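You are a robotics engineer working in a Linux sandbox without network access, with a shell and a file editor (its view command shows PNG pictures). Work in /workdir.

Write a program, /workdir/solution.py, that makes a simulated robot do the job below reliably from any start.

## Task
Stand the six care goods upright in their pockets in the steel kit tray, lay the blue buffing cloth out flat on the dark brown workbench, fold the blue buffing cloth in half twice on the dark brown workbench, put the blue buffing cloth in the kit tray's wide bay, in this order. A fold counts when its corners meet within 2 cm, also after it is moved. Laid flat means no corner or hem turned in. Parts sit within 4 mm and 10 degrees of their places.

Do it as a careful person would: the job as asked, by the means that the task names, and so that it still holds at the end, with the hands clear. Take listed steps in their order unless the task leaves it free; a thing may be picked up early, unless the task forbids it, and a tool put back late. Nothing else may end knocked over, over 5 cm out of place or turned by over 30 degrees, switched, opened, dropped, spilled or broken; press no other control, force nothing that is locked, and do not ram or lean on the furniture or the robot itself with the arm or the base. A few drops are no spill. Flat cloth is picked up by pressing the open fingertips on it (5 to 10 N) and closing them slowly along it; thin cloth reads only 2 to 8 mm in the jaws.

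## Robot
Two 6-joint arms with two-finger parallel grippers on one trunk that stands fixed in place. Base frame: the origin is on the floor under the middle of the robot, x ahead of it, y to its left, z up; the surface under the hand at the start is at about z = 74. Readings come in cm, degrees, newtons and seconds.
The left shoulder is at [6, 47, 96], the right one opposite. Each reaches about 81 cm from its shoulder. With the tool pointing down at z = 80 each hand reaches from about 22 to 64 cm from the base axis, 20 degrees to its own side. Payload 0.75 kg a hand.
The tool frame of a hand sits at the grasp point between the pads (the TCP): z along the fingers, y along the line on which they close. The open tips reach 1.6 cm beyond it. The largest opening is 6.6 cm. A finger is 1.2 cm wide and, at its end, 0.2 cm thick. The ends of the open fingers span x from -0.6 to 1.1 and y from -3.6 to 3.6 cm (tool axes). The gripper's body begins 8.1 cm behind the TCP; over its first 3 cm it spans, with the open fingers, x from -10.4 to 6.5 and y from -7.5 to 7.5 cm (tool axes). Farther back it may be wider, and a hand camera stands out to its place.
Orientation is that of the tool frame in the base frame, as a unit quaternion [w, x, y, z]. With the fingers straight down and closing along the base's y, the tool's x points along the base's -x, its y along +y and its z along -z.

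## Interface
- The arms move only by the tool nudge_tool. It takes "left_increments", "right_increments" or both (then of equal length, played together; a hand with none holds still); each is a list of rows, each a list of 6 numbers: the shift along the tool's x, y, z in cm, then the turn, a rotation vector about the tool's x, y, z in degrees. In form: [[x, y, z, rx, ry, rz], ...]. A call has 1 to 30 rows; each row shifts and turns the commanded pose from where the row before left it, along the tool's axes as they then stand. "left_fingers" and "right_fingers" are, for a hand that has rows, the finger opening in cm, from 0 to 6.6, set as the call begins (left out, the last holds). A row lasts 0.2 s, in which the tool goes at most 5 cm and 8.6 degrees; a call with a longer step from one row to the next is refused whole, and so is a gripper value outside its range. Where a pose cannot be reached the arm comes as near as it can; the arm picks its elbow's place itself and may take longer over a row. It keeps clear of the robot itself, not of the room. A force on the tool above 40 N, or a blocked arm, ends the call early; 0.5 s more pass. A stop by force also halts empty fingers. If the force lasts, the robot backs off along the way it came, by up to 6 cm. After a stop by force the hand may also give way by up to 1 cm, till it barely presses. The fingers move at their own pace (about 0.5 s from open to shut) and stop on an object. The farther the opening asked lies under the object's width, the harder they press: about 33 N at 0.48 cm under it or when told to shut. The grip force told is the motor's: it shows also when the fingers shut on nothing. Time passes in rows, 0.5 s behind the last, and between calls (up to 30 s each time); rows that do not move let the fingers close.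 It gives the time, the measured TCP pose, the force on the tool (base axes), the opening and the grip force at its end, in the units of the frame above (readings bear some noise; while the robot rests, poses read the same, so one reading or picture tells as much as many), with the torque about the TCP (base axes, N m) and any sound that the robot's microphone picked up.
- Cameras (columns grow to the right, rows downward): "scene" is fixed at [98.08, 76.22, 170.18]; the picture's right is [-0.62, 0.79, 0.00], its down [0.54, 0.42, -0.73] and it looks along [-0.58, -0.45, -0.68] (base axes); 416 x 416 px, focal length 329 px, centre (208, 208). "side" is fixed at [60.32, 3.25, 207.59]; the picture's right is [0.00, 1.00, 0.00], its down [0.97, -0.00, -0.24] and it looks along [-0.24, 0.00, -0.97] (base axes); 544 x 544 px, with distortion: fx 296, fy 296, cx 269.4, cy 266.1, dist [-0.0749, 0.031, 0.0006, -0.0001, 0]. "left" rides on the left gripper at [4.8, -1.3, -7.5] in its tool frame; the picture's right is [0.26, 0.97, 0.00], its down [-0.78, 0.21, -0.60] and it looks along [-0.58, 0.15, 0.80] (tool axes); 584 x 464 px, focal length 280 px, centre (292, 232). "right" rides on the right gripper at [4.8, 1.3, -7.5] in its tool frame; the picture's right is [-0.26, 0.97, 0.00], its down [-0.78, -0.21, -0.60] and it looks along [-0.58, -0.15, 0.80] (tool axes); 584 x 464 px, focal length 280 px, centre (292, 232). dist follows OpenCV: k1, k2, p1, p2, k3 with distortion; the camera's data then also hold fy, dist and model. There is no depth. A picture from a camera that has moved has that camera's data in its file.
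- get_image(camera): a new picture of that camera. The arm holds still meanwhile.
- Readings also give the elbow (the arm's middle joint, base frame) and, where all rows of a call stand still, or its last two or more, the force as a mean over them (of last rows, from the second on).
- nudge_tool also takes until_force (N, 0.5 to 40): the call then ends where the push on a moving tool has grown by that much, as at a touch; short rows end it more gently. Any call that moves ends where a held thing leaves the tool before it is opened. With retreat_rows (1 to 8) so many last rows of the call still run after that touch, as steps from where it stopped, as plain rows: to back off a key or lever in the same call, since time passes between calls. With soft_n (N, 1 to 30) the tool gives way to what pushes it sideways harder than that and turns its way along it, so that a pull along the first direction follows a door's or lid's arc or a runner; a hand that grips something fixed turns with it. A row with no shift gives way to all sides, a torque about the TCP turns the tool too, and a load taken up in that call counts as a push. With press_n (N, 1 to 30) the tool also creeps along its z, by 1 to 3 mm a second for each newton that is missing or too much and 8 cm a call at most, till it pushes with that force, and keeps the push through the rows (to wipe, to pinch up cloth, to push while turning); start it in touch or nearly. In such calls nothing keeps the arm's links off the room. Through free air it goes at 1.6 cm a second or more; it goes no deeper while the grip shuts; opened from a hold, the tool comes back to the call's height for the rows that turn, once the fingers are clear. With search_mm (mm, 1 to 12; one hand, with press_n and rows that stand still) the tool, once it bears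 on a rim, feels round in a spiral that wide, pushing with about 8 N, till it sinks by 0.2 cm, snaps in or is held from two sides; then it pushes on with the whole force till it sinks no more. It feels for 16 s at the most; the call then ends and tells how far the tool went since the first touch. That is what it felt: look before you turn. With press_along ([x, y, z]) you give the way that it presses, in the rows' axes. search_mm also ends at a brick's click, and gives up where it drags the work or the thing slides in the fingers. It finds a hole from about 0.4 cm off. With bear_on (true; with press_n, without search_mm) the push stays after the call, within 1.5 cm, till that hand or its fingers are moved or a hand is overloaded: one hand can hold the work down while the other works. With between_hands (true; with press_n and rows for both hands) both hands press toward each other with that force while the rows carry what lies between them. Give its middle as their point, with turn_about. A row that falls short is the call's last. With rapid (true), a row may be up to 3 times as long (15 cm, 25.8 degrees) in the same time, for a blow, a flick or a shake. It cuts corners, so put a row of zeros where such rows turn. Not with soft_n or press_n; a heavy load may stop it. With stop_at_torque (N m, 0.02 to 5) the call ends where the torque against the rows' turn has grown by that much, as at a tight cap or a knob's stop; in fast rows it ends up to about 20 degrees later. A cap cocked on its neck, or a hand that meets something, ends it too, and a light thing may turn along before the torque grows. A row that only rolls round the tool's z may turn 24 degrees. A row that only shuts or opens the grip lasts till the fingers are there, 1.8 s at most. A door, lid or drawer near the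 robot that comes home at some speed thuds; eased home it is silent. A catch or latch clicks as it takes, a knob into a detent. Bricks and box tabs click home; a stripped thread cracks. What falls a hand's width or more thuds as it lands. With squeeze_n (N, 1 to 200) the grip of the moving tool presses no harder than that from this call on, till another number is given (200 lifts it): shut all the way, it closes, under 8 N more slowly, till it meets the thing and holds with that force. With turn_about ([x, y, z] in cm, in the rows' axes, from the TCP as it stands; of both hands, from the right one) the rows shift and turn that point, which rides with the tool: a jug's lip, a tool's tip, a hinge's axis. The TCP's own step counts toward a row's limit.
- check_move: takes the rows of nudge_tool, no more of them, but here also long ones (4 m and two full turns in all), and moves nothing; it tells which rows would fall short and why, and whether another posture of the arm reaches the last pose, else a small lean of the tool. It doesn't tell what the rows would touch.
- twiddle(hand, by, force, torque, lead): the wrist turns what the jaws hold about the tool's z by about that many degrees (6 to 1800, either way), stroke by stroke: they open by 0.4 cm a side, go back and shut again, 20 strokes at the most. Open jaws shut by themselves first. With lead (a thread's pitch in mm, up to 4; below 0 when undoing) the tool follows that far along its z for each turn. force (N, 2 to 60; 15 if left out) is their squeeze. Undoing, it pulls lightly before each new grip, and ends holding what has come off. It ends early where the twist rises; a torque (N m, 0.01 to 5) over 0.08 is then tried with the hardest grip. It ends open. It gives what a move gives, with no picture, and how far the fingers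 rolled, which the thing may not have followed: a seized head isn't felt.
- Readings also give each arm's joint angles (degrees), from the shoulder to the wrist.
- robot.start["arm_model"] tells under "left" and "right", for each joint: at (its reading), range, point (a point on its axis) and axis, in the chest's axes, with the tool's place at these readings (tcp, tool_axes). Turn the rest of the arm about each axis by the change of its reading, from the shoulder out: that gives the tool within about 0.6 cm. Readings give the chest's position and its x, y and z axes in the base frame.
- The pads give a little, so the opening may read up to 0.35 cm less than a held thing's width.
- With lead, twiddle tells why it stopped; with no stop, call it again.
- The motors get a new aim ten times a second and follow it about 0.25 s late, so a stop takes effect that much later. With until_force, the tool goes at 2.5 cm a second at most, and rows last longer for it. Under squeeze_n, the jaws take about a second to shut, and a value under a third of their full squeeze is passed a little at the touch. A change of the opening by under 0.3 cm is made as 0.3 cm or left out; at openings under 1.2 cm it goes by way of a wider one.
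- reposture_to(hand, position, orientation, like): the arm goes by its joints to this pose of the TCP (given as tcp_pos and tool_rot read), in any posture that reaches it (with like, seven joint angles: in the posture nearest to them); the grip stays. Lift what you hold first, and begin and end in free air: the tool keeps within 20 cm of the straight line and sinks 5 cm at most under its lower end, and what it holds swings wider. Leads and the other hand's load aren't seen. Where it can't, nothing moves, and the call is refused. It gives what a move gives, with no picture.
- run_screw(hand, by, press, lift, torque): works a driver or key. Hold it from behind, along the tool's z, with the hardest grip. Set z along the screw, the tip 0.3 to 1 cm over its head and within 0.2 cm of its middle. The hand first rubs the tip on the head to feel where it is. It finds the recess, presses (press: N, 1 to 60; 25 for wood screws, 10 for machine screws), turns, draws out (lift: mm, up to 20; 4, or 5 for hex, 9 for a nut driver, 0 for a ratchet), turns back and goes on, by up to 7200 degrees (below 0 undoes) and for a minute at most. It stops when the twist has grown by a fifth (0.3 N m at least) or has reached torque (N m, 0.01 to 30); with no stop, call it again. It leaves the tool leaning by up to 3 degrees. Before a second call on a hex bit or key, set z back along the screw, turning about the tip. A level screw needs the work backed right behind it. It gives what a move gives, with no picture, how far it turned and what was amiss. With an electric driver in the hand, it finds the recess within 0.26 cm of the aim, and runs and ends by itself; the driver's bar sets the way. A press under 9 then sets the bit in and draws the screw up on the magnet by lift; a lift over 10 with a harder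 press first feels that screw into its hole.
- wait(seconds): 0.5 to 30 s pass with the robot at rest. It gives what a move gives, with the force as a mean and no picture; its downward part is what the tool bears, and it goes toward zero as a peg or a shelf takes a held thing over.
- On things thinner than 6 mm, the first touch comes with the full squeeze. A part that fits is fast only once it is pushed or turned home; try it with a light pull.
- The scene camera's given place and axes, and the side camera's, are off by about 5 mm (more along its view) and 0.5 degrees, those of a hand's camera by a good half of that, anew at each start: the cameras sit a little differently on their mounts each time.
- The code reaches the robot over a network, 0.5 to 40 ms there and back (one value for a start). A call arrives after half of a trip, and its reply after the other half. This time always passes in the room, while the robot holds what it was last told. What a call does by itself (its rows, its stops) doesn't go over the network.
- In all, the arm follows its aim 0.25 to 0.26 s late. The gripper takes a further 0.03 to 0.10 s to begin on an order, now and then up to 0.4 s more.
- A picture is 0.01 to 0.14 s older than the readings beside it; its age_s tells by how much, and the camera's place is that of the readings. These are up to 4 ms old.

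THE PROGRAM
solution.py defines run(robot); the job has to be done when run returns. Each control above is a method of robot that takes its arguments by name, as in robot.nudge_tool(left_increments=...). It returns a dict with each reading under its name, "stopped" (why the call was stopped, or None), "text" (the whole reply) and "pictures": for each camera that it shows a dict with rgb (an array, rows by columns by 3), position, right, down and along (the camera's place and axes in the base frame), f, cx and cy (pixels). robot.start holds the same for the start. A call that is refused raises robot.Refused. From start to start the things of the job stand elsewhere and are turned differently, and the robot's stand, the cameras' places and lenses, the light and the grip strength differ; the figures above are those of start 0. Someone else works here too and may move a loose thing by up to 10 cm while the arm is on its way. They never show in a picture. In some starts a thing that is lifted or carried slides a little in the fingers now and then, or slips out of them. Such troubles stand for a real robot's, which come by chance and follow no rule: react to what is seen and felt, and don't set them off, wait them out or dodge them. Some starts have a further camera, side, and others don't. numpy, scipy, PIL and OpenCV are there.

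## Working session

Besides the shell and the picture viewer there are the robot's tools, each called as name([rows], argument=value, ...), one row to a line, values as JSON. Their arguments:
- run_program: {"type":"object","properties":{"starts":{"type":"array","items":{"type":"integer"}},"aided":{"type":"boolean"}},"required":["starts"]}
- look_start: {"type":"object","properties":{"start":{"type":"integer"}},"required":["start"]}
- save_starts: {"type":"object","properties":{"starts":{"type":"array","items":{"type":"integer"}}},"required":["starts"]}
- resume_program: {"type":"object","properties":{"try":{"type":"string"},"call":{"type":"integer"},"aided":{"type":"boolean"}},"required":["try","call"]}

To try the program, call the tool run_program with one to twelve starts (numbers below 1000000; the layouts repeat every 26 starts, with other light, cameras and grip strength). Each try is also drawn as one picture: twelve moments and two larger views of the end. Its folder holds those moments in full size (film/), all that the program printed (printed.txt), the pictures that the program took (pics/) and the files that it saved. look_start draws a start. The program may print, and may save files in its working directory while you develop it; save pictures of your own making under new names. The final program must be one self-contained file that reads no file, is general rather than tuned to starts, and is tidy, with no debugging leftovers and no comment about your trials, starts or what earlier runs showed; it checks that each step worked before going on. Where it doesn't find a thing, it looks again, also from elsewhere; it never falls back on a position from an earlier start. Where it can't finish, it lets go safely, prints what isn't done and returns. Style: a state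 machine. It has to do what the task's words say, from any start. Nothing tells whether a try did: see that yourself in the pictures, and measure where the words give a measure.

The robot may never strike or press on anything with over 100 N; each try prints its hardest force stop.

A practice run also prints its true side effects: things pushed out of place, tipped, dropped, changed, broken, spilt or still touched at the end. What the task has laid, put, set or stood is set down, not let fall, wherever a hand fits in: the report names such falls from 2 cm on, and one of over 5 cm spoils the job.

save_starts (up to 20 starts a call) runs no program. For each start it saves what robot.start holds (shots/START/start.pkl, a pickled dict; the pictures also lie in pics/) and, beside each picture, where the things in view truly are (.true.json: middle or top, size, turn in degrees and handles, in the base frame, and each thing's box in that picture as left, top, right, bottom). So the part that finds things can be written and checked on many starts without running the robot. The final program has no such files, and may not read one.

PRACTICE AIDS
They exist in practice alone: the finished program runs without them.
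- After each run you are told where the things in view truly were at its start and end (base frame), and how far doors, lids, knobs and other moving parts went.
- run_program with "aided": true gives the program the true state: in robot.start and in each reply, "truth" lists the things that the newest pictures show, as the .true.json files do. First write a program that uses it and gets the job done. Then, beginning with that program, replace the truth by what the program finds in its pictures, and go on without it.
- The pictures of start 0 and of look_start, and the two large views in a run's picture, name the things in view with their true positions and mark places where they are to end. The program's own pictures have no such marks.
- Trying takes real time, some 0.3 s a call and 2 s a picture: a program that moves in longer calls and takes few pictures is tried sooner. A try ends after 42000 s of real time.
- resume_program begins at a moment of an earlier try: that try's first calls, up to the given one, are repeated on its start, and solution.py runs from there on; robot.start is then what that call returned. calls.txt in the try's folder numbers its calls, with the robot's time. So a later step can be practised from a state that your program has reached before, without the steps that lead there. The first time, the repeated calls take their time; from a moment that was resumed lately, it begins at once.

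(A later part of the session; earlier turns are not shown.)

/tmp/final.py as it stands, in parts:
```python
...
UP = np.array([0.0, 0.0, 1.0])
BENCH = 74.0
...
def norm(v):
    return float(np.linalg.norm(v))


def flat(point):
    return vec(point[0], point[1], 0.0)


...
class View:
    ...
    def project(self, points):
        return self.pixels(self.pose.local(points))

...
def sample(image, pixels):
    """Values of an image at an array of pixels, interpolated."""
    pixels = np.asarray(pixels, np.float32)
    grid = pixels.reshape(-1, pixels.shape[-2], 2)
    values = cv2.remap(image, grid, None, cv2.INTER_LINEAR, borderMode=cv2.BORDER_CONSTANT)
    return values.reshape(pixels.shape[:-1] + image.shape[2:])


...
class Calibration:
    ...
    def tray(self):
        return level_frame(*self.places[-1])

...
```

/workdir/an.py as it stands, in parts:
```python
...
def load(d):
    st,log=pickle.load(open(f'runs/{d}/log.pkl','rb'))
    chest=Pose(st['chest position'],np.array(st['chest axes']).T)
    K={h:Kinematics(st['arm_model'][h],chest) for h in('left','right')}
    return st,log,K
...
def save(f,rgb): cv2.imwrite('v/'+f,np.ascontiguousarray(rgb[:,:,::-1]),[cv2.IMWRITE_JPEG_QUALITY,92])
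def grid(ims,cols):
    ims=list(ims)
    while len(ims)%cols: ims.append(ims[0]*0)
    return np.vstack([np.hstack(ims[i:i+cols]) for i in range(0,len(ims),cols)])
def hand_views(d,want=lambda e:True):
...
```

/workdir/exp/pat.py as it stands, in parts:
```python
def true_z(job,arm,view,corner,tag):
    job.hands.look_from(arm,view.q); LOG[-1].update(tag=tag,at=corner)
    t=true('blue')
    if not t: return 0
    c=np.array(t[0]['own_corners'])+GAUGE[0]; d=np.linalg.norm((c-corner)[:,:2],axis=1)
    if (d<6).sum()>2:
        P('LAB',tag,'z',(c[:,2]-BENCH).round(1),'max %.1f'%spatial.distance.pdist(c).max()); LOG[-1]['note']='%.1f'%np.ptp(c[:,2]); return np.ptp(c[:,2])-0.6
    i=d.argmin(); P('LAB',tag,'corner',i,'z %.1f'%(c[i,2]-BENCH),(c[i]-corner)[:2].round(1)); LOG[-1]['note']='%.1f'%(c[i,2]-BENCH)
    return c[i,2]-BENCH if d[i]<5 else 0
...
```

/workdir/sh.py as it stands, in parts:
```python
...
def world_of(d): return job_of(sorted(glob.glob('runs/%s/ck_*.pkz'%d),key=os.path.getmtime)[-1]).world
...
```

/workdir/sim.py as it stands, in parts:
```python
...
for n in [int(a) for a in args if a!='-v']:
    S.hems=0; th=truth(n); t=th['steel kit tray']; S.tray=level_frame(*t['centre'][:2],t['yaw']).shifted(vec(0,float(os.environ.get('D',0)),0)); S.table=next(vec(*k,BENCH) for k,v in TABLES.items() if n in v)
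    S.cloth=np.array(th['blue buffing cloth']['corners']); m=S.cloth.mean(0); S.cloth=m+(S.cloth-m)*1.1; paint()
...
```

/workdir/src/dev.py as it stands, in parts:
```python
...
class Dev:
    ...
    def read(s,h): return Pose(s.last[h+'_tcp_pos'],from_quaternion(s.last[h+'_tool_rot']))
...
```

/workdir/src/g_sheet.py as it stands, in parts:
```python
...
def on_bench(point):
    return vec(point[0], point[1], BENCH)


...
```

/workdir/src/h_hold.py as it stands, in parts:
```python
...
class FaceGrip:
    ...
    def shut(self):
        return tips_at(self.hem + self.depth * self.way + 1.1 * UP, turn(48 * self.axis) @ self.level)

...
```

```bash
cd /workdir && for d in runs/183_*; do echo $d; grep -h "LAB\|  pat\|no pat\|corner after" $d/out.txt | grep -v "first corner . z 0.[0-5]" | cut -c1-100; done; python3 tl.py 183
```

```text
runs/183_start107
runs/183_start109
[166 336s] LAB first corner 3 z 1.1 [0.6 0.5]
[173 345s]   pat right [0.5 0.1 0.9] 8.8
[177 351s] LAB pat0 corner 3 z 0.8 [1.  0.4]
[180 360s] LAB later corner 3 z 0.8 [1.  0.4]
[189 371s]   pat right [0.3 0.2 0.9] 8.9
[194 387s] LAB pat10 corner 3 z 0.8 [1.  0.4]
[197 396s] LAB later corner 3 z 0.8 [1.  0.4]
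[204 406s]   pat right [ 0.2 -0.   0.9] 13.2
[210 472s] LAB pat60 corner 3 z 0.8 [1.  0.4]
[213 482s] LAB later corner 3 z 0.8 [1.  0.4]
[214 482s]   corner after missing 0.29
[223 500s] LAB first corner 0 z 1.1 [ 0.1 -0. ]
[227 506s]   pat left [ 0.3 -0.4  0.9] 6.5
[231 511s] LAB pat0 corner 0 z 1.0 [1.1 0.9]
[234 520s] LAB later corner 0 z 1.0 [1.1 0.9]
[239 527s]   pat left [ 0.4 -0.1  0.9] 6.1
[244 542s] LAB pat10 corner 0 z 1.2 [2.8 2.1]
[247 551s] LAB later corner 0 z 1.2 [2.8 2.1]
[252 559s]   pat left [ 0.3 -0.4  0.9] 4.2
[258 624s] LAB pat60 corner 0 z 1.0 [3.8 2.5]
[261 634s] LAB later corner 0 z 1.0 [3.8 2.5]
[262 634s]   corner after missing -5.67
[276 658s] LAB first corner 3 z 0.8 [0.6 0.8]
[280 664s]   pat right [0.5 0.  1. ] 7.2
[284 668s] LAB pat0 corner 3 z 0.8 [1.  0.6]
[287 678s] LAB later corner 3 z 0.8 [1.  0.6]
[292 685s]   pat right [0.7 0.1 0.9] 7.5
[297 700s] LAB pat10 corner 3 z 0.8 [1.5 0.8]
[300 709s] LAB later corner 3 z 0.8 [1.5 0.8]
[307 718s]   pat right [0.5 0.2 0.9] 8.7
[313 784s] LAB pat60 corner 3 z 0.8 [1.8 0.9]
[316 793s] LAB later corner 3 z 0.8 [1.8 0.9]
[317 793s]   corner after missing 0.50
[326 811s] LAB first corner 0 z 1.0 [0.3 0.6]
[333 820s]   pat left [ 0.5 -0.2  0.9] 10.1
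[337 824s] LAB pat0 corner 0 z 0.9 [0.4 0.9]
[340 833s] LAB later corner 0 z 0.9 [0.4 0.9]
[344 839s]   pat left [ 0.5 -0.3  0.9] 9.1
[349 855s] LAB pat10 corner 0 z 0.8 [0.7 1. ]
[352 864s] LAB later corner 0 z 0.8 [0.7 1. ]
[360 873s]   pat left [ 0.6 -0.2  0.9] 10.1
[366 938s] LAB pat60 corner 0 z 0.8 [0.7 1.1]
[369 948s] LAB later corner 0 z 0.8 [0.7 1.1]
[370 948s]   corner after missing 0.13
[374 952s] LAB first corner 1 z 0.8 [ 1.1 -0.1]
[383 963s]   pat left [ 0.1 -0.1  0.7] 21.0
[387 967s] LAB pat0 corner 1 z 0.4 [0.3 0.7]
[390 977s] LAB later corner 1 z 0.4 [0.3 0.7]
[391 977s]   corner after missing 0.27
runs/183_start113
[248 452s] LAB first z [0.3 0.1 0.4 0.6] max 2.6
[294 529s] LAB first z [0.1 0.1 0.4 0.5] max 2.5
[333 600s] LAB first z [0.1 0.1 0.3 0.5] max 2.8
[374 671s] LAB first z [0.1 0.1 0.2 0.4] max 3.0
[392 712s] LAB first z [0.1 0.1 0.2 0.4] max 2.9
[435 783s] LAB first z [0.1 0.1 0.3 0.4] max 2.7
[470 848s] LAB first z [0.1 0.1 0.2 0.4] max 3.1
[508 915s] LAB first z [0.1 0.1 0.1 0.3] max 3.0
[526 950s] LAB first z [0.1 0.1 0.1 0.3] max 2.9
[567 1020s] LAB first z [0.1 0.1 0.1 0.3] max 3.0
[606 1089s] LAB first z [0.1 0.1 0.1 0.3] max 3.0
runs/183_start116
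[288 523s] LAB first corner 3 z 0.6 [ 0.1 -0.7]
[353 643s] LAB first z [0.2 0.5 0.1 0.3] max 2.6
[394 717s] LAB first z [0.3 0.9 0.1 0.3] max 2.8
[432 789s] LAB first z [0.1 0.3 0.1 0.3] max 3.2
[471 859s] LAB first z [0.1 0.5 0.1 0.3] max 3.8
== 183_start107 CLOTH@40 (.21) pull@65 (.36) hem@88 (.49) hem@126 (.61) hem@166 (.64) hem@204 (.63) hem@239 (.94) again@276 (.93) over@318 (.74) hem@356 (.86) again@403 (.89) over@447 (.76) hem@495 (.89) again@532 {556:nudge_tool stopped in row 19 (left hand): the held thing left } {558:spread stopped in row 19 (left hand): the held thing left the } (.44) TIME END 0 ['stand the brush in its pocket', 'stand the real 2536.9818816184998
== 183_start109 CLOTH@41 (.19) pull@64 (.46) ends@88 (.6) hem@125 (.98) 0.5 0.2 1.7 0.8 -5. {264:groom the cloth does not lie as it was seen} (.99) 0.5 0.5 0.5 0.4 0.1 0.7 0.2 [flat 1.0] 
   F1@392 way1 (.51) g0.9/4.3 F2@423 shut0.26 gap2.7 [true 4.3] (.26) pull@452 (.39) TIME END 0 ['stand the brush in its pocket', 'stand the real 2446.2411527633667
== 183_start113 CLOTH@40 (.21) pull@63 (.28) ends@85 (.78) hem@126 (.98) 0.0 0.4 0.6 0.0 [flat 0.98] 
   F1@185 way-1 (.51) g1.5/2.7 F2@212 shut0.27 gap1.9 [true 2.6] (.26) STOW@250 shut0.29 {281:stow the fingers do not hold all the layers} (.27) STOW@296 shut0.29 {320:stow the fingers do not hold all the layers} (.27) STOW@335 shut0.29 {361:stow the fingers do not hold all the layers} (.28) DRAG@376 (.27) STOW@394 shut0.29 {422:stow the fingers do not hold all the layers} (.28) STOW@437 shut0.29 {459:stow the fingers do not hold all the layers} (.28) STOW@472 shut0.32 {496:stow the fingers do not hold all the layers} (.28) DRAG@510 (.27) STOW@528 shut0.27 {554:stow the fingers do not hold all the layers} (.27) STOW@569 shut0.29 {593:stow the fingers do not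 hold all the layers} (.28) STOW@608 shut0.33 {630:stow the fingers do not hold all the layers} (.28) pull@637 (.43) hem@659 {669:spread the right hand does not get hold of the cloth} (.43) hem@673 (.59) pull@716 (.41) TIME END 0 ['stand the brush in its pocket', 'stand the real 2416.0329678058624
== 183_start116 CLOTH@40 (.19) pull@65 (.41) hem@88 (.43) pull@125 (.46) ends@147 (.58) hem@193 (.9) again@229 (.98) 0.6 0.4 0.2 0.4 [flat 0.98] 
   F1@289 way1 (.5) g0.9/1. F2@318 shut0.24 gap2.8 [true 2.6] (.26) STOW@355 shut0.28 {382:stow the fingers do not hold all the layers} (.27) STOW@396 shut0.32 {420:stow the fingers do not hold all the layers} (.27) STOW@434 shut0.28 {459:stow the fingers do not hold all the layers} (.28) DRAG@473 (.27) pull@488 (.44) hem@511 (.55) pull@549 (.43) hem@571 (.61) TIME END 0 ['stand the brush in its pocket', 'stand the real 2461.7042684555054
```

```bash
cd /workdir && for s in 113 116; do grep -h "FOLD2\|TRUE arch\|TRUE shut\|TRUE free\|STOW\|layers" runs/183_start$s/out.txt | grep -v TROUBLE | head -22 | cut -c1-170; echo; done; grep -h "TRUE shut\|TRUE arch\|STOW" runs/182_*/out.txt | grep -A2 STOW | cut -c1-170
```

```text
[212 393s] FOLD2 [ 45.   -42.22] [39.96 -2.7 ] -90 0 0.0
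[214 395s]   layers [0.8 0.1] [0.4  1.45]
[227 412s] TRUE arch in [39.2 39.8  0.3 -0.3] side [7.6 5.  6.3 5.1] z [0.2 0.3 0.1 0.1] top 75.9 max 40.1
[232 418s] TRUE shut 0.27 in [38.9 39.5 -0.  -0.5] side [7.6 5.  7.  4.7] z [0.3 0.3 0.1 0.7] top 76.4 max 40.0
[237 431s]   layers [-0.5 -0.2] [-0.61  1.34]
[237 431s] FOLD2 gap 1.9 over 1.0
[238 431s] TRUE free in [39.1 39.8 40.9 40.8] side [7.7 5.7 7.8 5.8] z [0.3 0.1 0.4 0.6] top 76.7 max 2.6
[246 451s]   layers [0.2 0.2] [0.23 2.11]
[250 457s] STOW [40.26 -1.73] 90 0 left 4.0 chi -0.9999999999999999
[264 476s] TRUE arch in [ 1.4  0.8 -0.4 -0.1] side [5.1 3.  4.9 3.5] z [0.1 0.1 0.3 0.4] top 77.3 max 2.2
[269 482s] TRUE shut 0.29 in [ 1.4  0.8 -0.3 -0.4] side [5.3 3.6 5.9 4.9] z [0.2 1.  1.4 2.3] top 76.7 max 2.7
[292 528s]   layers [0.2 0.3] [-0.01  0.61]
[296 534s] STOW [40.89 -1.17] 90 0 left 4.0 chi -0.9999999999999999
[306 550s] TRUE arch in [ 1.8  1.  -0.1  0.1] side [4.5 2.9 5.  5. ] z [0.1 0.1 0.3 0.4] top 76.0 max 2.4
[311 556s] TRUE shut 0.29 in [ 1.8  1.4 -0.  -0. ] side [4.8 3.3 5.7 5.7] z [0.3 1.1 1.2 1.5] top 76.8 max 2.8
[331 599s]   layers [0.2 0.3] [-0.13  0.41]
[335 604s] STOW [41.23 -1.23] 90 0 left 3.0 chi -1.0
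[345 620s] TRUE arch in [1.9 1.3 0.  0. ] side [4.8 3.2 5.5 5.5] z [0.1 0.1 0.3 0.5] top 76.2 max 2.6
[350 626s] TRUE shut 0.29 in [ 1.9  1.  -0.1 -0.1] side [5.  3.5 6.2 6.3] z [0.3 0.7 1.1 1.3] top 76.7 max 3.1
[372 670s]   layers [0.3 0.3] [-0.09  0.42]
[390 711s]   layers [0.2 0.4] [-0.06  0.32]
[394 716s] STOW [41.6 -2.6] 90 0 left 8.0 chi -1.0

[318 584s] FOLD2 [ 32.8 -47.8] [32.6 -8. ] -90 0 0.0
[320 590s]   layers [ 0.4 -0.1] [0.19 0.56]
[332 608s] TRUE arch in [-0.6 -0.4 38.9 38.5] side [6.3 5.7 7.9 7.3] z [0.7 0.5 0.1 0.7] top 76.5 max 39.5
[337 614s] TRUE shut 0.24 in [-1.1 -1.1 38.5 38.1] side [6.9 5.8 7.9 7.3] z [1.1 1.  0.1 0.7] top 76.7 max 39.7
[342 626s]   layers [-2.4 -0.3] [-1.84  0.67]
[342 626s] FOLD2 gap 2.8 over 2.0
[343 626s] TRUE free in [41.9 41.5 39.8 39.4] side [7.6 6.4 8.2 7.9] z [0.2 0.5 0.1 0.3] top 76.7 max 2.6
[351 642s]   layers [0.1 0.2] [0.82 1.54]
[355 648s] STOW [32.06 -5.7 ] 90 0 left 17.0 chi 1.0
[367 666s] TRUE arch in [-0.4 -0.1  1.9  2.2] side [4.3 3.  5.  4.8] z [0.1 0.4 0.1 0.3] top 76.8 max 2.9
[372 672s] TRUE shut 0.28 in [-0.7 -0.2  1.7  1.9] side [4.4 4.6 5.2 4.9] z [1.8 2.5 0.1 0.3] top 77.2 max 3.1
[392 716s]   layers [0.  0.5] [0.41 0.41]
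[396 721s] STOW [30.56 -5.22] 90 0 left 11.0 chi 1.0
[407 740s] TRUE arch in [-0.4 -0.3  2.1  2.3] side [3.5 3.6 4.1 4. ] z [0.1 0.4 0.1 0.3] top 76.8 max 2.8
[412 746s] TRUE shut 0.32 in [-0.4 -0.1  2.1  2.6] side [2.9 2.6 4.4 4.3] z [2.9 3.2 0.1 0.5] top 77.2 max 4.2
[430 788s]   layers [0.2 0.3] [ 0.4  -0.11]
[434 793s] STOW [30.46 -5.02] 90 0 left 11.0 chi 1.0
[446 811s] TRUE arch in [-0.7 -0.5  2.4  2.8] side [3.5 3.9 5.2 5.2] z [0.1 0.4 0.1 0.3] top 77.0 max 3.9
[451 817s] TRUE shut 0.28 in [-0.6 -0.2  2.2  2.6] side [3.9 5.7 5.3 5.3] z [2.8 3.1 0.1 0.3] top 77.1 max 4.3
[469 858s]   layers [0.  0.3] [ 0.53 -0.07]

[574 858s] STOW [31.74 -8.9 ] 90 0 left 27.0 chi 0.9999999999999999
[585 873s] TRUE arch in [ 0.6  1.3 -0.6  0.8] side [3.9 4.9 3.9 3.7] z [0.1 0.1 0.4 0.6] top 76.5 max 2.1
[590 879s] TRUE shut 0.39 in [1.  1.6 0.2 1.2] side [4.7 5.4 5.  4.7] z [0.6 0.2 2.3 2.1] top 76.9 max 2.6
--
[1282 2296s] STOW [41.41 -8.7 ] 90 0 left 24.0 chi -1.0
[1299 2316s] TRUE arch in [-0.3 -0.1 -0.4  1.6] side [4.4 4.8 5.  3.9] z [0.2 0.6 0.9 1. ] top 77.2 max 2.3
[1304 2322s] TRUE shut 0.40 in [0.5 0.9 0.6 2.9] side [5.1 5.7 6.  4.8] z [2.2 2.7 3.1 3.5] top 77.5 max 2.7
```

```bash
cd /workdir && cat sv.py; N=8 K=0.6 python3 sv.py arch 183_
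```

```text
import sys,pickle,glob,cv2,numpy as np,os
tag=sys.argv[1]; ims=[]
for r in sys.argv[2:]:
  for d in sorted(glob.glob('runs/%s*'%r)):
    L=pickle.load(open(d+'/log.pkl','rb'))['log']; pics=sorted(glob.glob(d+'/pics/*.png'),key=lambda f:int(os.path.basename(f).split('_')[0]))
    own={s:[p for p in pics if p.endswith('_%s.png'%s)] for s in('left','right')}
    for s in own:
        es=[e for e in L if e['side']==s]
        for e,p in zip(es[::-1],own[s][::-1]):
            if e.get('tag','').startswith(tag) and s in os.environ.get('S','left right'):
                im=cv2.imread(p)[:400,40:544]; im=(255*(im/255.)**0.75).astype(np.uint8); k=float(os.environ.get('K',0.75)); im=cv2.resize(im,None,fx=k,fy=k,interpolation=cv2.INTER_AREA)
                cv2.putText(im,'%s@%d %s'%(d.split('/')[1].replace('start',''),e['n'],s[0]),(2,14),0,0.5,(0,255,255),1); ims.append((d,e['n'],im))
ims=[i[2] for i in sorted(ims,key=lambda i:i[:2])]; n=int(os.environ.get('N',4)); rows=[]
while ims: part=ims[:n]; ims=ims[n:]; rows.append(np.hstack(part+[part[0]*0]*(n-len(part))))
cv2.imwrite('v/a.jpg',np.vstack(rows),[cv2.IMWRITE_JPEG_QUALITY,88])
```

```bash
cd /workdir && cat > f2s.py <<'E'
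import sys,glob,re,numpy as np
from numpy import array
rows=[]
for r in sys.argv[1:]:
  for d in sorted(glob.glob('runs/%s_*'%r)):
    arch=None; est=None; var=''; inF=False
    for l in open(d+'/out.txt',errors='ignore'):
        if 'VARIANT' in l: var=l.split('VARIANT')[1].strip()
        if re.search(r'\] FOLD2 \[',l): inF=True
        m=re.search(r'FOLD2 gap (\S+)(?: over (\S+))?',l)
        if m: est=m[1],m[2]
        m=re.match(r'\[(\d+) .*TRUE (arch|shut \S+|free) in \[(.*?)\] side \[(.*?)\] z \[(.*?)\] top \S+ max (\S+)',l)
        if m and inF:
            c=np.array([m[i].split() for i in(3,4,5)],float).T
            if m[2]=='arch': arch=c
            elif m[2]!='free': shut=c; op=m[2][5:]
            elif arch is not None:
                inF=False; mv=arch[:,0]<15
                if mv.sum()!=2: continue
                a=arch[mv][0]-arch[mv][1]; b=arch[~mv][0]-arch[~mv][1]; a2=c[mv][0]-c[mv][1]; b2=c[~mv][0]-c[~mv][1]; e=c[mv].mean(0)-c[~mv].mean(0)
                f=lambda v:'%4.1f %4.1f'%tuple(v[:2])
                print('%-8s %4s'%(d[5:].replace('start',''),m[1]),'R',f(a),'>',f(a2),' L',f(b),'>',f(b2),' hem %4.1f %4.1f'%(arch[mv][:,0].mean(),shut[mv][:,0].mean()),'Lmove %4.1f'%(c[~mv]-arch[~mv])[:,0].mean(),' err',f(e),'zmax %.1f'%c[:,2].max(),'max',m[6],'est',*est,var[:30])
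E
python3 f2s.py 17[0-9] 18[0-9]
```

```text
Traceback (most recent call last):
  File "/workdir/f2s.py", line 22, in <module>
    print('%-8s %4s'%(d[5:].replace('start',''),m[1]),'R',f(a),'>',f(a2),' L',f(b),'>',f(b2),' hem %4.1f %4.1f'%(arch[mv][:,0].mean(),shut[mv][:,0].mean()),'Lmove %4.1f'%(c[~mv]-arch[~mv])[:,0].mean(),' err',f(e),'zmax %.1f'%c[:,2].max(),'max',m[6],'est',*est,var[:30])
    ~~~~~^^^^^^^^^^^^^^^^^^^^^^^^^^^^^^^^^^^^^^^^^^^^^^^^^^^^^^^^^^^^^^^^^^^^^^^^^^^^^^^^^^^^^^^^^^^^^^^^^^^^^^^^^^^^^^^^^^^^^^^^^^^^^^^^^^^^^^^^^^^^^^^^^^^^^^^^^^^^^^^^^^^^^^^^^^^^^^^^^^^^^^^^^^^^^^^^^^^^^^^^^^^^^^^^^^^^^^^^^^^^^^^^^^^^^^^^^^^^^^^^^^^^^^^^^^^^^^^^^^^^
TypeError: Value after * must be an iterable, not NoneType
```

```bash
cd /workdir && sed -i "s/arch=None; est=None/arch=None; est=()/" f2s.py && python3 f2s.py 16[4-9] 17[0-9] 18[0-9] | tail -48
```

```text
170_19    467 R  0.1  0.8 >  0.4  0.4  L  1.0  0.3 >  0.1 -0.4  hem -0.2 -0.9 Lmove  0.3  err  2.3 -0.1 zmax 0.5 max 2.5 est 
179_44    776 R -0.2 -0.2 > -0.7 -0.5  L  0.4  1.3 >  0.4  1.2  hem -0.6 -0.3 Lmove  0.6  err  0.4 -0.7 zmax 1.4 max 2.0 est 2.1 -0.1 
179_49    302 R  0.4  0.4 >  0.1  0.6  L  0.2 -0.2 >  0.0 -0.3  hem -0.3 -0.3 Lmove  0.5  err -0.3 -0.2 zmax 1.5 max 1.4 est 1.3 0.7 
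182_102   569 R -0.8  0.0 >  1.8  0.5  L  0.9 -0.5 >  0.6 -1.0  hem  0.2 -0.1 Lmove  0.2  err  0.6 -0.3 zmax 0.8 max 2.0 est 1.9 0.9 
182_89    891 R  0.2  0.8 >  1.8  3.2  L  0.4  1.1 > -0.1  1.1  hem  0.2 -0.1 Lmove  1.8  err -0.8 -1.3 zmax 0.9 max 3.9 est 1.8 -0.5 
182_92   1277 R -0.3  1.0 >  1.1  1.0  L  1.2  0.4 >  1.1  0.4  hem -0.3 -0.2 Lmove  0.8  err -0.3  0.2 zmax 2.1 max 2.3 est 1.8 0.6 
182_96    637 R -1.7  1.9 >  1.6  2.2  L  0.7 -0.9 >  0.5 -0.7  hem  0.5  0.4 Lmove  0.4  err  0.5 -0.7 zmax 1.9 max 3.4 est 2.0 1.6 
183_109   448 R -3.1  3.1 >  2.7  2.5  L  0.4  0.8 >  0.2  0.5  hem  1.1  0.3 Lmove  0.4  err -0.2 -1.8 zmax 2.4 max 4.3 est 2.7 2.5 
183_113   238 R  0.6  1.2 >  0.1  2.0  L -0.6  2.6 > -0.7  2.0  hem  0.0 -0.2 Lmove -0.1  err  1.4  0.1 zmax 0.6 max 2.6 est 1.9 1.0 
183_116   343 R -0.2  0.6 >  0.4  1.2  L  0.4  0.6 >  0.4  0.3  hem -0.5 -1.1 Lmove  0.9  err  2.1 -1.1 zmax 0.5 max 2.6 est 2.8 2.0 
```

```bash
cd /workdir && sed -i "s/if m and inF:/if m:/" f2s.py && python3 f2s.py 1[3-7][0-9] | tail -50 | cut -c1-150
```

```text
133_9     311 R -0.6  0.7 >  3.5  4.4  L  0.9  0.0 >  0.5 -0.3  hem -0.4 -0.3 Lmove  0.4  err -1.9 -0.4 zmax 3.7 max 6.5 est ROLL=58.,GAPE=6.0,DEPTH=2
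134_9     313 R -0.7  0.6 >  2.0  1.4  L  0.8  0.0 >  0.8 -0.3  hem -0.6 -0.2 Lmove  0.1  err -0.4 -0.4 zmax 0.7 max 2.5 est ROLL=58.,GAPE=6.0,DEPTH=2
135_9     312 R -0.6  0.7 >  1.6  1.4  L  0.9  0.0 >  0.6 -0.1  hem -0.6 -0.4 Lmove  0.2  err -0.3 -0.2 zmax 0.6 max 2.1 est x=0
136_9     311 R -0.7  0.5 >  1.8  1.7  L  0.9  0.0 >  0.7 -0.3  hem -0.6 -0.4 Lmove  0.2  err -0.1 -0.5 zmax 0.7 max 2.5 est face=-1
137_9     369 R -0.8  1.2 >  1.4  0.2  L  0.9  0.1 >  0.7 -0.3  hem -0.5 -0.3 Lmove  0.1  err -0.5  0.0 zmax 0.6 max 1.6 est x=0
138_9     315 R -0.7  0.7 >  1.3  1.0  L  0.9  0.0 >  0.6 -0.2  hem -0.6 -0.2 Lmove  0.5  err -0.4  0.6 zmax 0.6 max 1.7 est x=0
139_9     400 R -0.9  1.0 > 17.2 -3.0  L  0.9  0.0 >  0.7 -0.3  hem -0.8 -0.4 Lmove  0.7  err -8.1  1.0 zmax 0.5 max 17.5 est x=0
140_9     340 R -0.7  0.1 >  3.1  0.4  L  0.9  0.1 >  0.5 -0.2  hem -0.7 -0.1 Lmove  0.4  err -1.0  1.0 zmax 0.6 max 3.1 est x=0
153_9     338 R -0.8  0.8 >  3.4  0.0  L  0.8  0.0 >  0.6 -0.3  hem -0.5 -0.3 Lmove  0.4  err -0.8  1.2 zmax 0.3 max 3.3 est ROLL=60.,GAPE=6.0,DEPTH=2
154_9     315 R -0.7  0.6 >  1.0  1.1  L  0.9  0.0 >  0.5 -0.2  hem -0.6 -0.2 Lmove  0.4  err  0.0  0.8 zmax 0.5 max 1.6 est ROLL=60.,GAPE=6.0,DEPTH=1
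155_9     315 R -0.7  0.7 >  1.3  0.7  L  0.9 -0.1 >  0.5 -0.1  hem -0.6 -0.5 Lmove  0.4  err  0.5  0.4 zmax 0.6 max 1.6 est ROLL=60.,GAPE=6.0,DEPTH=1
156_9     311 R -0.7  0.6 >  1.3  0.8  L  0.9  0.0 >  0.6 -0.2  hem -0.6 -0.3 Lmove  0.5  err  0.0  0.1 zmax 0.6 max 1.6 est x=1
170_19    467 R  0.1  0.8 >  0.4  0.4  L  1.0  0.3 >  0.1 -0.4  hem -0.2 -0.9 Lmove  0.3  err  2.3 -0.1 zmax 0.5 max 2.5 est 
179_44    776 R -0.2 -0.2 > -0.7 -0.5  L  0.4  1.3 >  0.4  1.2  hem -0.6 -0.3 Lmove  0.6  err  0.4 -0.7 zmax 1.4 max 2.0 est 2.1 -0.1 
179_49    302 R  0.4  0.4 >  0.1  0.6  L  0.2 -0.2 >  0.0 -0.3  hem -0.3 -0.3 Lmove  0.5  err -0.3 -0.2 zmax 1.5 max 1.4 est 1.3 0.7 
```

```bash
cd /workdir && cat sh.py; cat fl.py | head -40
```

```text
exec(open('an.py').read())
import re,gzip
def P(*a): pass
WHY=collections.Counter()
class Loader(pickle.Unpickler):
    def persistent_load(s,p): return None if p[0] in('none','robot') else globals()[p[1]] if p[0]=='cls' else KINDS[p[1]]
def job_of(f):
    with (gzip.open(f) if f.endswith('z') else open(f,'rb')) as fh: pickle.load(fh); return Loader(fh).load()
def world_of(d): return job_of(sorted(glob.glob('runs/%s/ck_*.pkz'%d),key=os.path.getmtime)[-1]).world
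def sheets(d,want=lambda n,true:True):
    world=world_of(d); true=None; ns=[e['n'] for e in pickle.load(open(f'runs/{d}/log.pkl','rb'))['log']]
    for l in open('runs/%s/out.txt'%d,errors='ignore'):
        m=re.match(r'\[(\d+) .*TRUE decide open (\S+) top (\S+) (\[\[.*\]\])',l)
        if m: true=(float(m[2]),float(m[3]),np.array(eval(m[4]))+BENCH*UP)
        m=re.match(r'\[(\d+) .* views (\d+)',l)
        if m and want(int(m[1]),true):
            s=Sheet(world); s.n=int(m[1]); s.true=true; s.run=d; own=[n for n in ns if n<=s.n][-int(m[2]):]; s.views=hand_views(d,lambda e:e['n'] in own)[1]
            for v in s.views: s.add(v)
            yield s
def mosaic(sheet,r=27,k=1.3,lines=(),text=''):
    im=np.zeros(BENCH_CHART.shape+(3,),np.uint8); best=np.zeros(BENCH_CHART.shape)
    for v in sheet.views:
        s=sharpness(v,CLOTH_POINTS); b=s>best; im[b]=sample(v.rgb,v.project(CLOTH_POINTS))[b]; best[b]=s[b]
    im=(255*(im/255.)**0.7).astype(np.uint8); px=lambda p:tuple(np.round(BENCH_CHART.cells(p)).astype(int).tolist())
    for t in sheet.tips(): cv2.circle(im,px(t.place),4,(255,0,0),1)
    if sheet.true:
        for c in sheet.true[2]: cv2.circle(im,px(c),1,(255,255,0),2)
    for i,(a,b) in enumerate(lines): cv2.line(im,px(a),px(b),((0,255,0),(255,0,255))[i>0],1)
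    im=cv2.getRectSubPix(im,(int(r*8),int(r*10)),tuple(map(float,BENCH_CHART.cells(sheet.rectangle()[0].p)))).transpose(1,0,2)[::-1,::-1]
    im=cv2.resize(np.ascontiguousarray(im),None,fx=k,fy=k); cv2.putText(im,'%s/%d %s'%(sheet.run.replace('_start','.'),sheet.n,text),(2,12),0,0.42,(255,255,0)); return im
exec(open('sh.py').read())
want={}
for a in sys.argv[1:]:
    d,n,c=a.split(':'); want.setdefault(d,[]).append((int(n),int(c)))
ims=[]
for d,items in want.items():
    d=d.replace('.','_start'); txt=open('runs/%s/out.txt'%d).read()
    L,vs=hand_views(d,lambda e:any(n-14<e['n']<=n for n,_ in items))
    for n,c in items:
        m=re.search(r'\[%d \d+s\] TRUE decide open (\S+) top (\S+) (\[\[.*\]\])'%n,txt); C=np.array(eval(m[3]))+BENCH*UP
        p=on_bench(C[c]+3*unit(C.mean(0)-C[c]))
        v=max([v for v in vs if n-14<v.n<=n],key=lambda v:sharpness(v,p+box_points((-6,0,6),(-6,0,6),(0,))).sum())
        im=crop(v,[],320,10,p); cv2.putText(im,'%s@%d c%d top %s'%(d[-2:],n,c,m[2]),(2,14),0,0.5,(255,255,0)); ims.append(im)
save('a.jpg',grid(ims,5))
```

```bash
cd /workdir && cat an.py | cut -c1-260; python3 - <<'E'
import pickle,glob,collections
for d in sorted(glob.glob('/workdir/runs/1[6-8]*')):
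    try: L=pickle.load(open(d+'/log.pkl','rb'))['log']
    except Exception: continue
    c=collections.Counter(e.get('tag','').split(' ')[0] for e in L)
    k={t:c[t] for t in ('before','after','free','bay','quarter','strip') if c[t]}
    if k: print(d[14:],k,end='; ')
E
```

```text
import sys,pickle,json,glob,os
for _f in sorted(glob.glob('/workdir/src/[a-z]_*.py')): exec(compile(open(_f).read(),_f,'exec'))
Chart.polygon=lambda self,points:cv2.fillPoly(np.zeros(self.shape,np.uint8),[np.round(self.cells(points)*16).astype(np.int32)],1,shift=4)
np.set_printoptions(linewidth=200,suppress=True,precision=2)
def load(d):
    st,log=pickle.load(open(f'runs/{d}/log.pkl','rb'))
    chest=Pose(st['chest position'],np.array(st['chest axes']).T)
    K={h:Kinematics(st['arm_model'][h],chest) for h in('left','right')}
    return st,log,K
def rd(r,h): return Pose(r[h+'_tcp_pos'],from_quaternion(r[h+'_tool_rot']))
def shot(s):
    st=pickle.load(open(f'shots/{s}/start.pkl','rb')); th={}
    for f in sorted(glob.glob(f'shots/{s}/pics/*.true.json')):
        for t in json.load(open(f))['things']: th[(t['name'],tuple(t.get('centre',t.get('top'))))]=t
    return st,list(th.values())
def named(th,n): return [t for t in th if t['name']==n]
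def save(f,rgb): cv2.imwrite('v/'+f,np.ascontiguousarray(rgb[:,:,::-1]),[cv2.IMWRITE_JPEG_QUALITY,92])
def grid(ims,cols):
    ims=list(ims)
    while len(ims)%cols: ims.append(ims[0]*0)
    return np.vstack([np.hstack(ims[i:i+cols]) for i in range(0,len(ims),cols)])
def hand_views(d,want=lambda e:True):
    L=pickle.load(open(f'runs/{d}/log.pkl','rb')); out=[]
    fs=sorted([f[:-4] for f in glob.glob(f'runs/{d}/pics/*.png') if f.endswith(('_left.png','_right.png'))],key=lambda f:int(os.path.basename(f).split('_')[0]))
    fs=fs[-len(L['log']):]
    for e,f in zip(L['log'],fs):
        assert f.endswith(e["side"])
        if not want(e): continue
        j=json.load(open(f+'.json')); j['rgb']=cv2.imread(f+'.png')[:,:,::-1]
        v=View(j); v.given=v.pose; v.pose=Pose(*e['pose']); v.q=e['q']; v.e=e; v.bench_tint=e.get('tint',v.bench_tint); v.f=f; v.n=e['n']; v.side=e['side']
        v.tool=v.pose@Pose(*e['mount']).inverse()
        for side in(-1,1): v.hide(v.tool.apply(finger_points(side,e['opening'])),6)
        out.append(v)
    return L,out
TRUE={'bottle':'polish bottle','jar':'wax jar','bar':'buffing bar','block':'scouring block','brush':'hand brush'}
def draw(im,v,t,col=(0,255,255),k=1,off=(0,0)):
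    for c,_,px in t.drawn(v): cv2.polylines(im,[np.round(((px+0.5-off)*k-0.5)*16).astype(np.int32)],True,col,1,cv2.LINE_AA,4)
def crop(v,ts,size=260,r=6.0,c=None):
    c=ts[0].middle if c is None else c; p=v.project(c); r=v.focal[0]*r/v.pose.local(c)[2]; k=size/2/r; off=p+0.5-r
    im=cv2.warpAffine(v.rgb,np.array([[k,0,(0.5-off[0])*k-0.5],[0,k,(0.5-off[1])*k-0.5]]),(size,size),flags=cv2.INTER_CUBIC)
    im=(255*(im/255.)**0.75).astype(np.uint8)
    for t in ts: draw(im,v,t,k=k,off=off)
    return im
166_start9 {'before': 1}; 170_start19 {'free': 1, 'quarter': 6, 'strip': 6}; 170_start21 {'strip': 12}; 170_start8 {'strip': 4}; 179_start44 {'before': 1, 'after': 1, 'free': 1, 'bay': 4}; 179_start49 {'before': 1, 'after': 1, 'free': 1, 'bay': 4}; 182_start102 {'before': 1, 'after': 1, 'free': 1, 'bay': 4}; 182_start89 {'before': 1, 'after': 1, 'free': 1}; 182_start92 {'before': 1, 'after': 1, 'free': 1, 'bay': 4}; 182_start96 {'before': 1, 'after': 1, 'free': 1}; 183_start109 {'before': 1, 'after': 1, 'free': 1}; 183_start113 {'before': 1, 'after': 1, 'free': 1}; 183_start116 {'before': 1, 'after': 1, 'free': 1}; 
```

```bash
cd /workdir && cat > ba.py <<'E'
exec(open('sh.py').read())
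ims=[]
for r in sys.argv[2:]:
  for d in sorted(glob.glob('runs/%s*'%r)):
    d=d[5:]; L,vs=hand_views(d,lambda e:e.get('tag') in sys.argv[1].split(',')); w=world_of(d)
    tr=[t for e in L['log'] for t in e['truth'] or [] if t['name']=='steel kit tray'][-1]; g=flat(w.tray.p-tr['centre'])
    for v in vs:
        C=np.array([t for t in v.e['truth'] if 'blue' in t['name']][0]['own_corners'])+g
        o=np.argsort(np.linalg.norm(v.project(C)-(292,180),axis=1)); near=[i for i in o if norm(C[i]-C[o[0]])<7]
        p=C[near].mean(0); pts=on_bench(p)+(0.6 if len(near)>2 else 0.35)*UP+np.stack(np.meshgrid(np.linspace(8,-8,320),np.linspace(8,-8,320),[0],indexing='ij'),-1)[:,:,0]
        im=(255*(sample(v.rgb,v.project(pts))/255.)**0.7).astype(np.uint8)
        for i in near:
            q=tuple(((8-(C[i]-p)[1::-1])*20).astype(int).tolist()); cv2.circle(im,q,2,(255,255,0),-1); cv2.putText(im,'%d:%.1f'%(i,C[i,2]-BENCH),(q[0]+3,q[1]-3),0,0.36,(255,60,60))
        cv2.putText(im,'%s@%d %s'%(d.replace('_start','.'),v.n,v.e['tag']),(2,12),0,0.42,(255,255,0)); ims.append(im)
save('a.jpg',grid(ims,int(os.environ.get('N',6))))
E
python3 ba.py before,after 179_ 182_ 183_
```

```text
(no output)
```

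View /workdir/v/a.jpg

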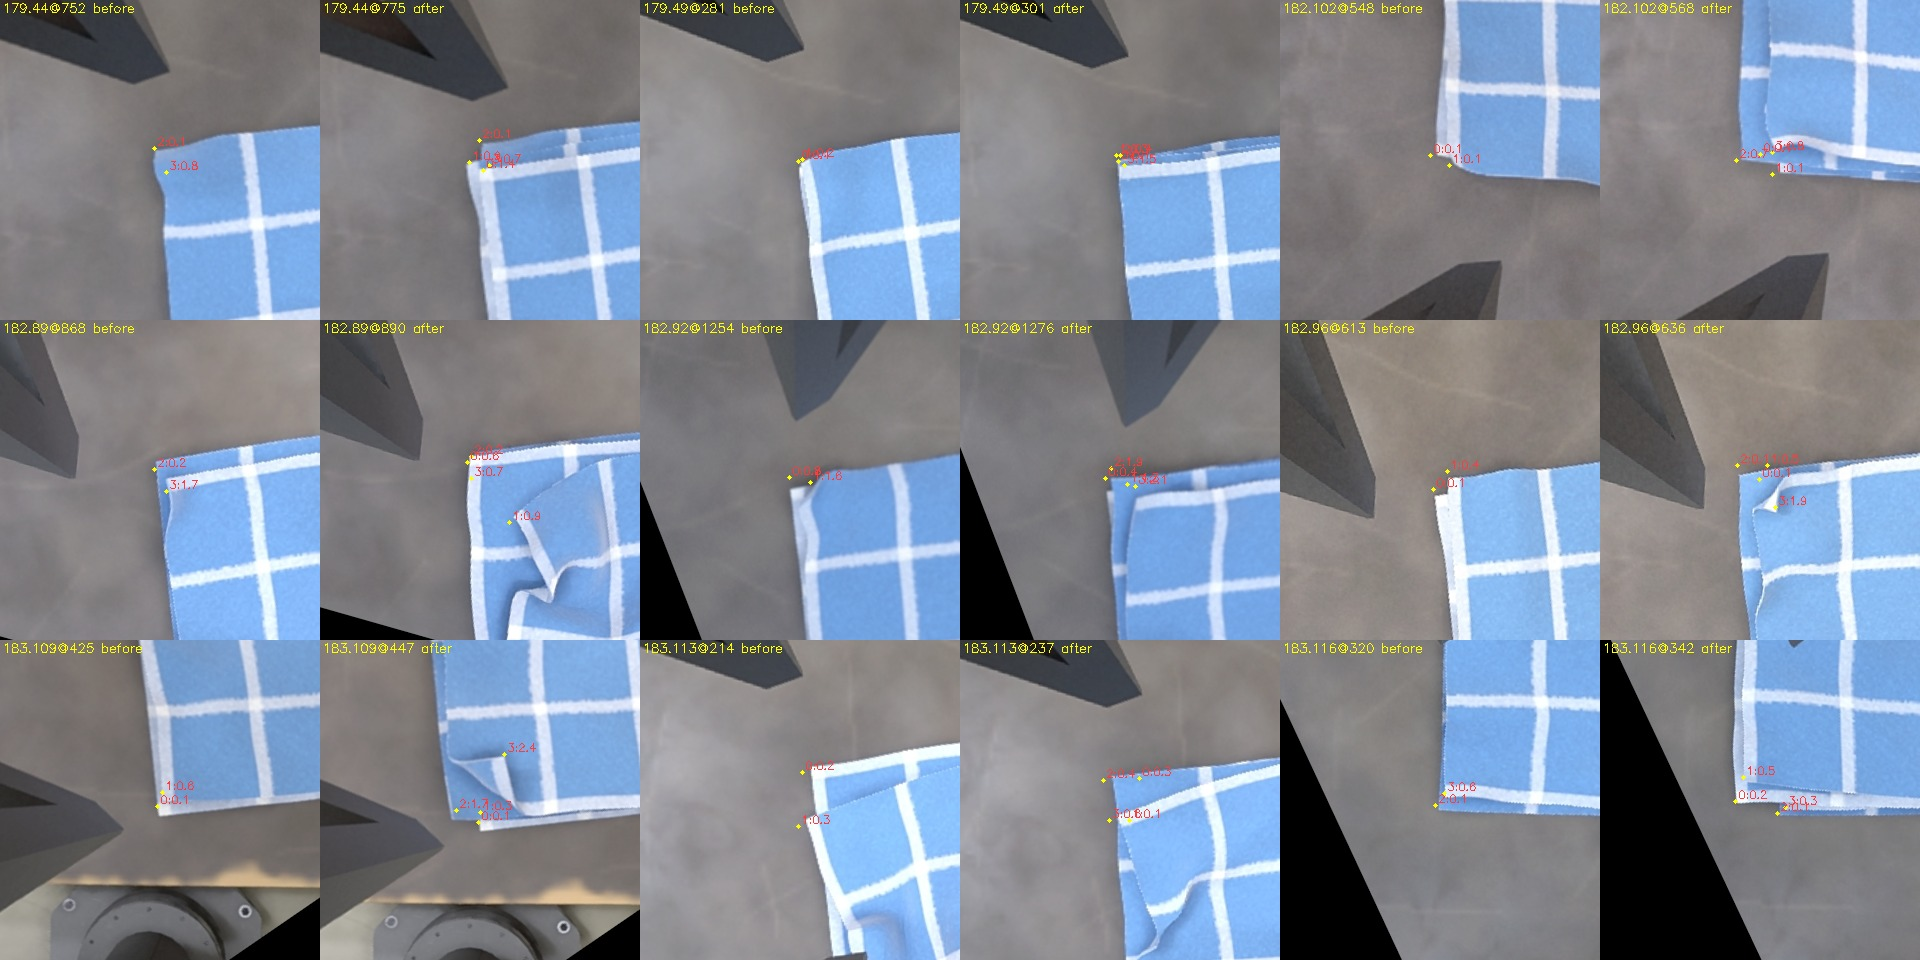

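```bash
cd /workdir && N=4 python3 ba.py bay 179_ 182_ && grep -h "TRUE FINAL\|TRUE hang\|TRUE down\|BAY\|TRUE shut 0.[34]" runs/179_*/out.txt runs/182_*/out.txt | cut -c1-150
```

```text
[801 1463s] TRUE shut 0.39 in [ 0.8 -0.3  0.   0.5] side [4.6 4.8 5.7 4.5] z [3.5 2.9 2.  2.3] top 77.5 max 2.0
[805 1473s] TRUE hang x [2.1 2.5 3.4 2.1] y [-13.1 -11.9 -11.8 -12.7] z [31.8 31.4 30.4 30.6] top 106.2 max 2.3
[809 1481s] TRUE down x [5.8 6.2 7.2 6.2] y [10.4 11.  10.4 10.3] z [0.9 0.5 0.1 0.3] top 76.4 max 1.6
[823 1500s] TRUE FINAL x [3.8 4.  5.1 4.1] y [11.2 11.8 11.2 10.8] z [0.7 0.2 0.1 0.1] top 76.3 max 1.4
[823 1500s] BAY beyond [-0.25 -0.54] gap 1.3
[325 632s] TRUE shut 0.38 in [-0.2 -0.4 -0.   0.8] side [4.8 5.3 5.1 4.9] z [1.8 1.9 2.7 3.4] top 77.4 max 1.9
[329 642s] TRUE hang x [2.4 3.  2.9 3.1] y [-11.2 -11.7 -12.4 -13.6] z [30.4 30.7 31.6 32.1] top 106.5 max 3.0
[333 651s] TRUE down x [6.5 6.6 6.4 6.2] y [ 9.9 10.2 10.1  9.8] z [0.1 0.3 0.4 1. ] top 76.2 max 1.0
[345 669s] TRUE FINAL x [6.5 6.6 6.4 6.1] y [ 9.8 10.1 10.1  9.7] z [0.1 0.2 0.4 1. ] top 76.2 max 1.0
[345 669s] BAY beyond [-0.13 -0.84] gap 0.6
[590 879s] TRUE shut 0.39 in [1.  1.6 0.2 1.2] side [4.7 5.4 5.  4.7] z [0.6 0.2 2.3 2.1] top 76.9 max 2.6
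[594 887s] TRUE hang x [1.8 2.5 2.9 3.1] y [11.8 12.1 12.3 15.3] z [29.7 27.9 30.4 31.2] top 105.9 max 4.6
[598 896s] TRUE down x [6.7 7.9 7.  7. ] y [-8.6 -7.4 -9.7 -8.6] z [0.1 0.1 0.5 0.8] top 76.8 max 2.4
[603 900s] TRUE FINAL x [6.7 7.9 7.  7. ] y [-8.6 -7.4 -9.7 -8.6] z [0.1 0.1 0.5 0.8] top 76.8 max 2.4
[603 900s] BAY beyond [ 0.15 -0.87] gap 1.9
[1304 2322s] TRUE shut 0.40 in [0.5 0.9 0.6 2.9] side [5.1 5.7 6.  4.8] z [2.2 2.7 3.1 3.5] top 77.5 max 2.7
[1308 2332s] TRUE hang x [-3.2 -3.8 -3.9 -2.7] y [12.  12.4 12.2 15. ] z [30.6 30.8 31.4 31.4] top 106.3 max 3.2
[1312 2341s] TRUE down x [-7.  -7.4 -7.3 -6.6] y [-10.1 -10.2 -10.5  -8.8] z [0.3 0.8 1.  1.8] top 76.4 max 2.0
[1317 2346s] TRUE FINAL x [-7.  -7.4 -7.3 -6.6] y [-10.1 -10.2 -10.5  -8.8] z [0.3 0.8 1.  1.8] top 76.4 max 2.0
[1317 2346s] BAY beyond [-0.62 -1.06] gap 0.8
```

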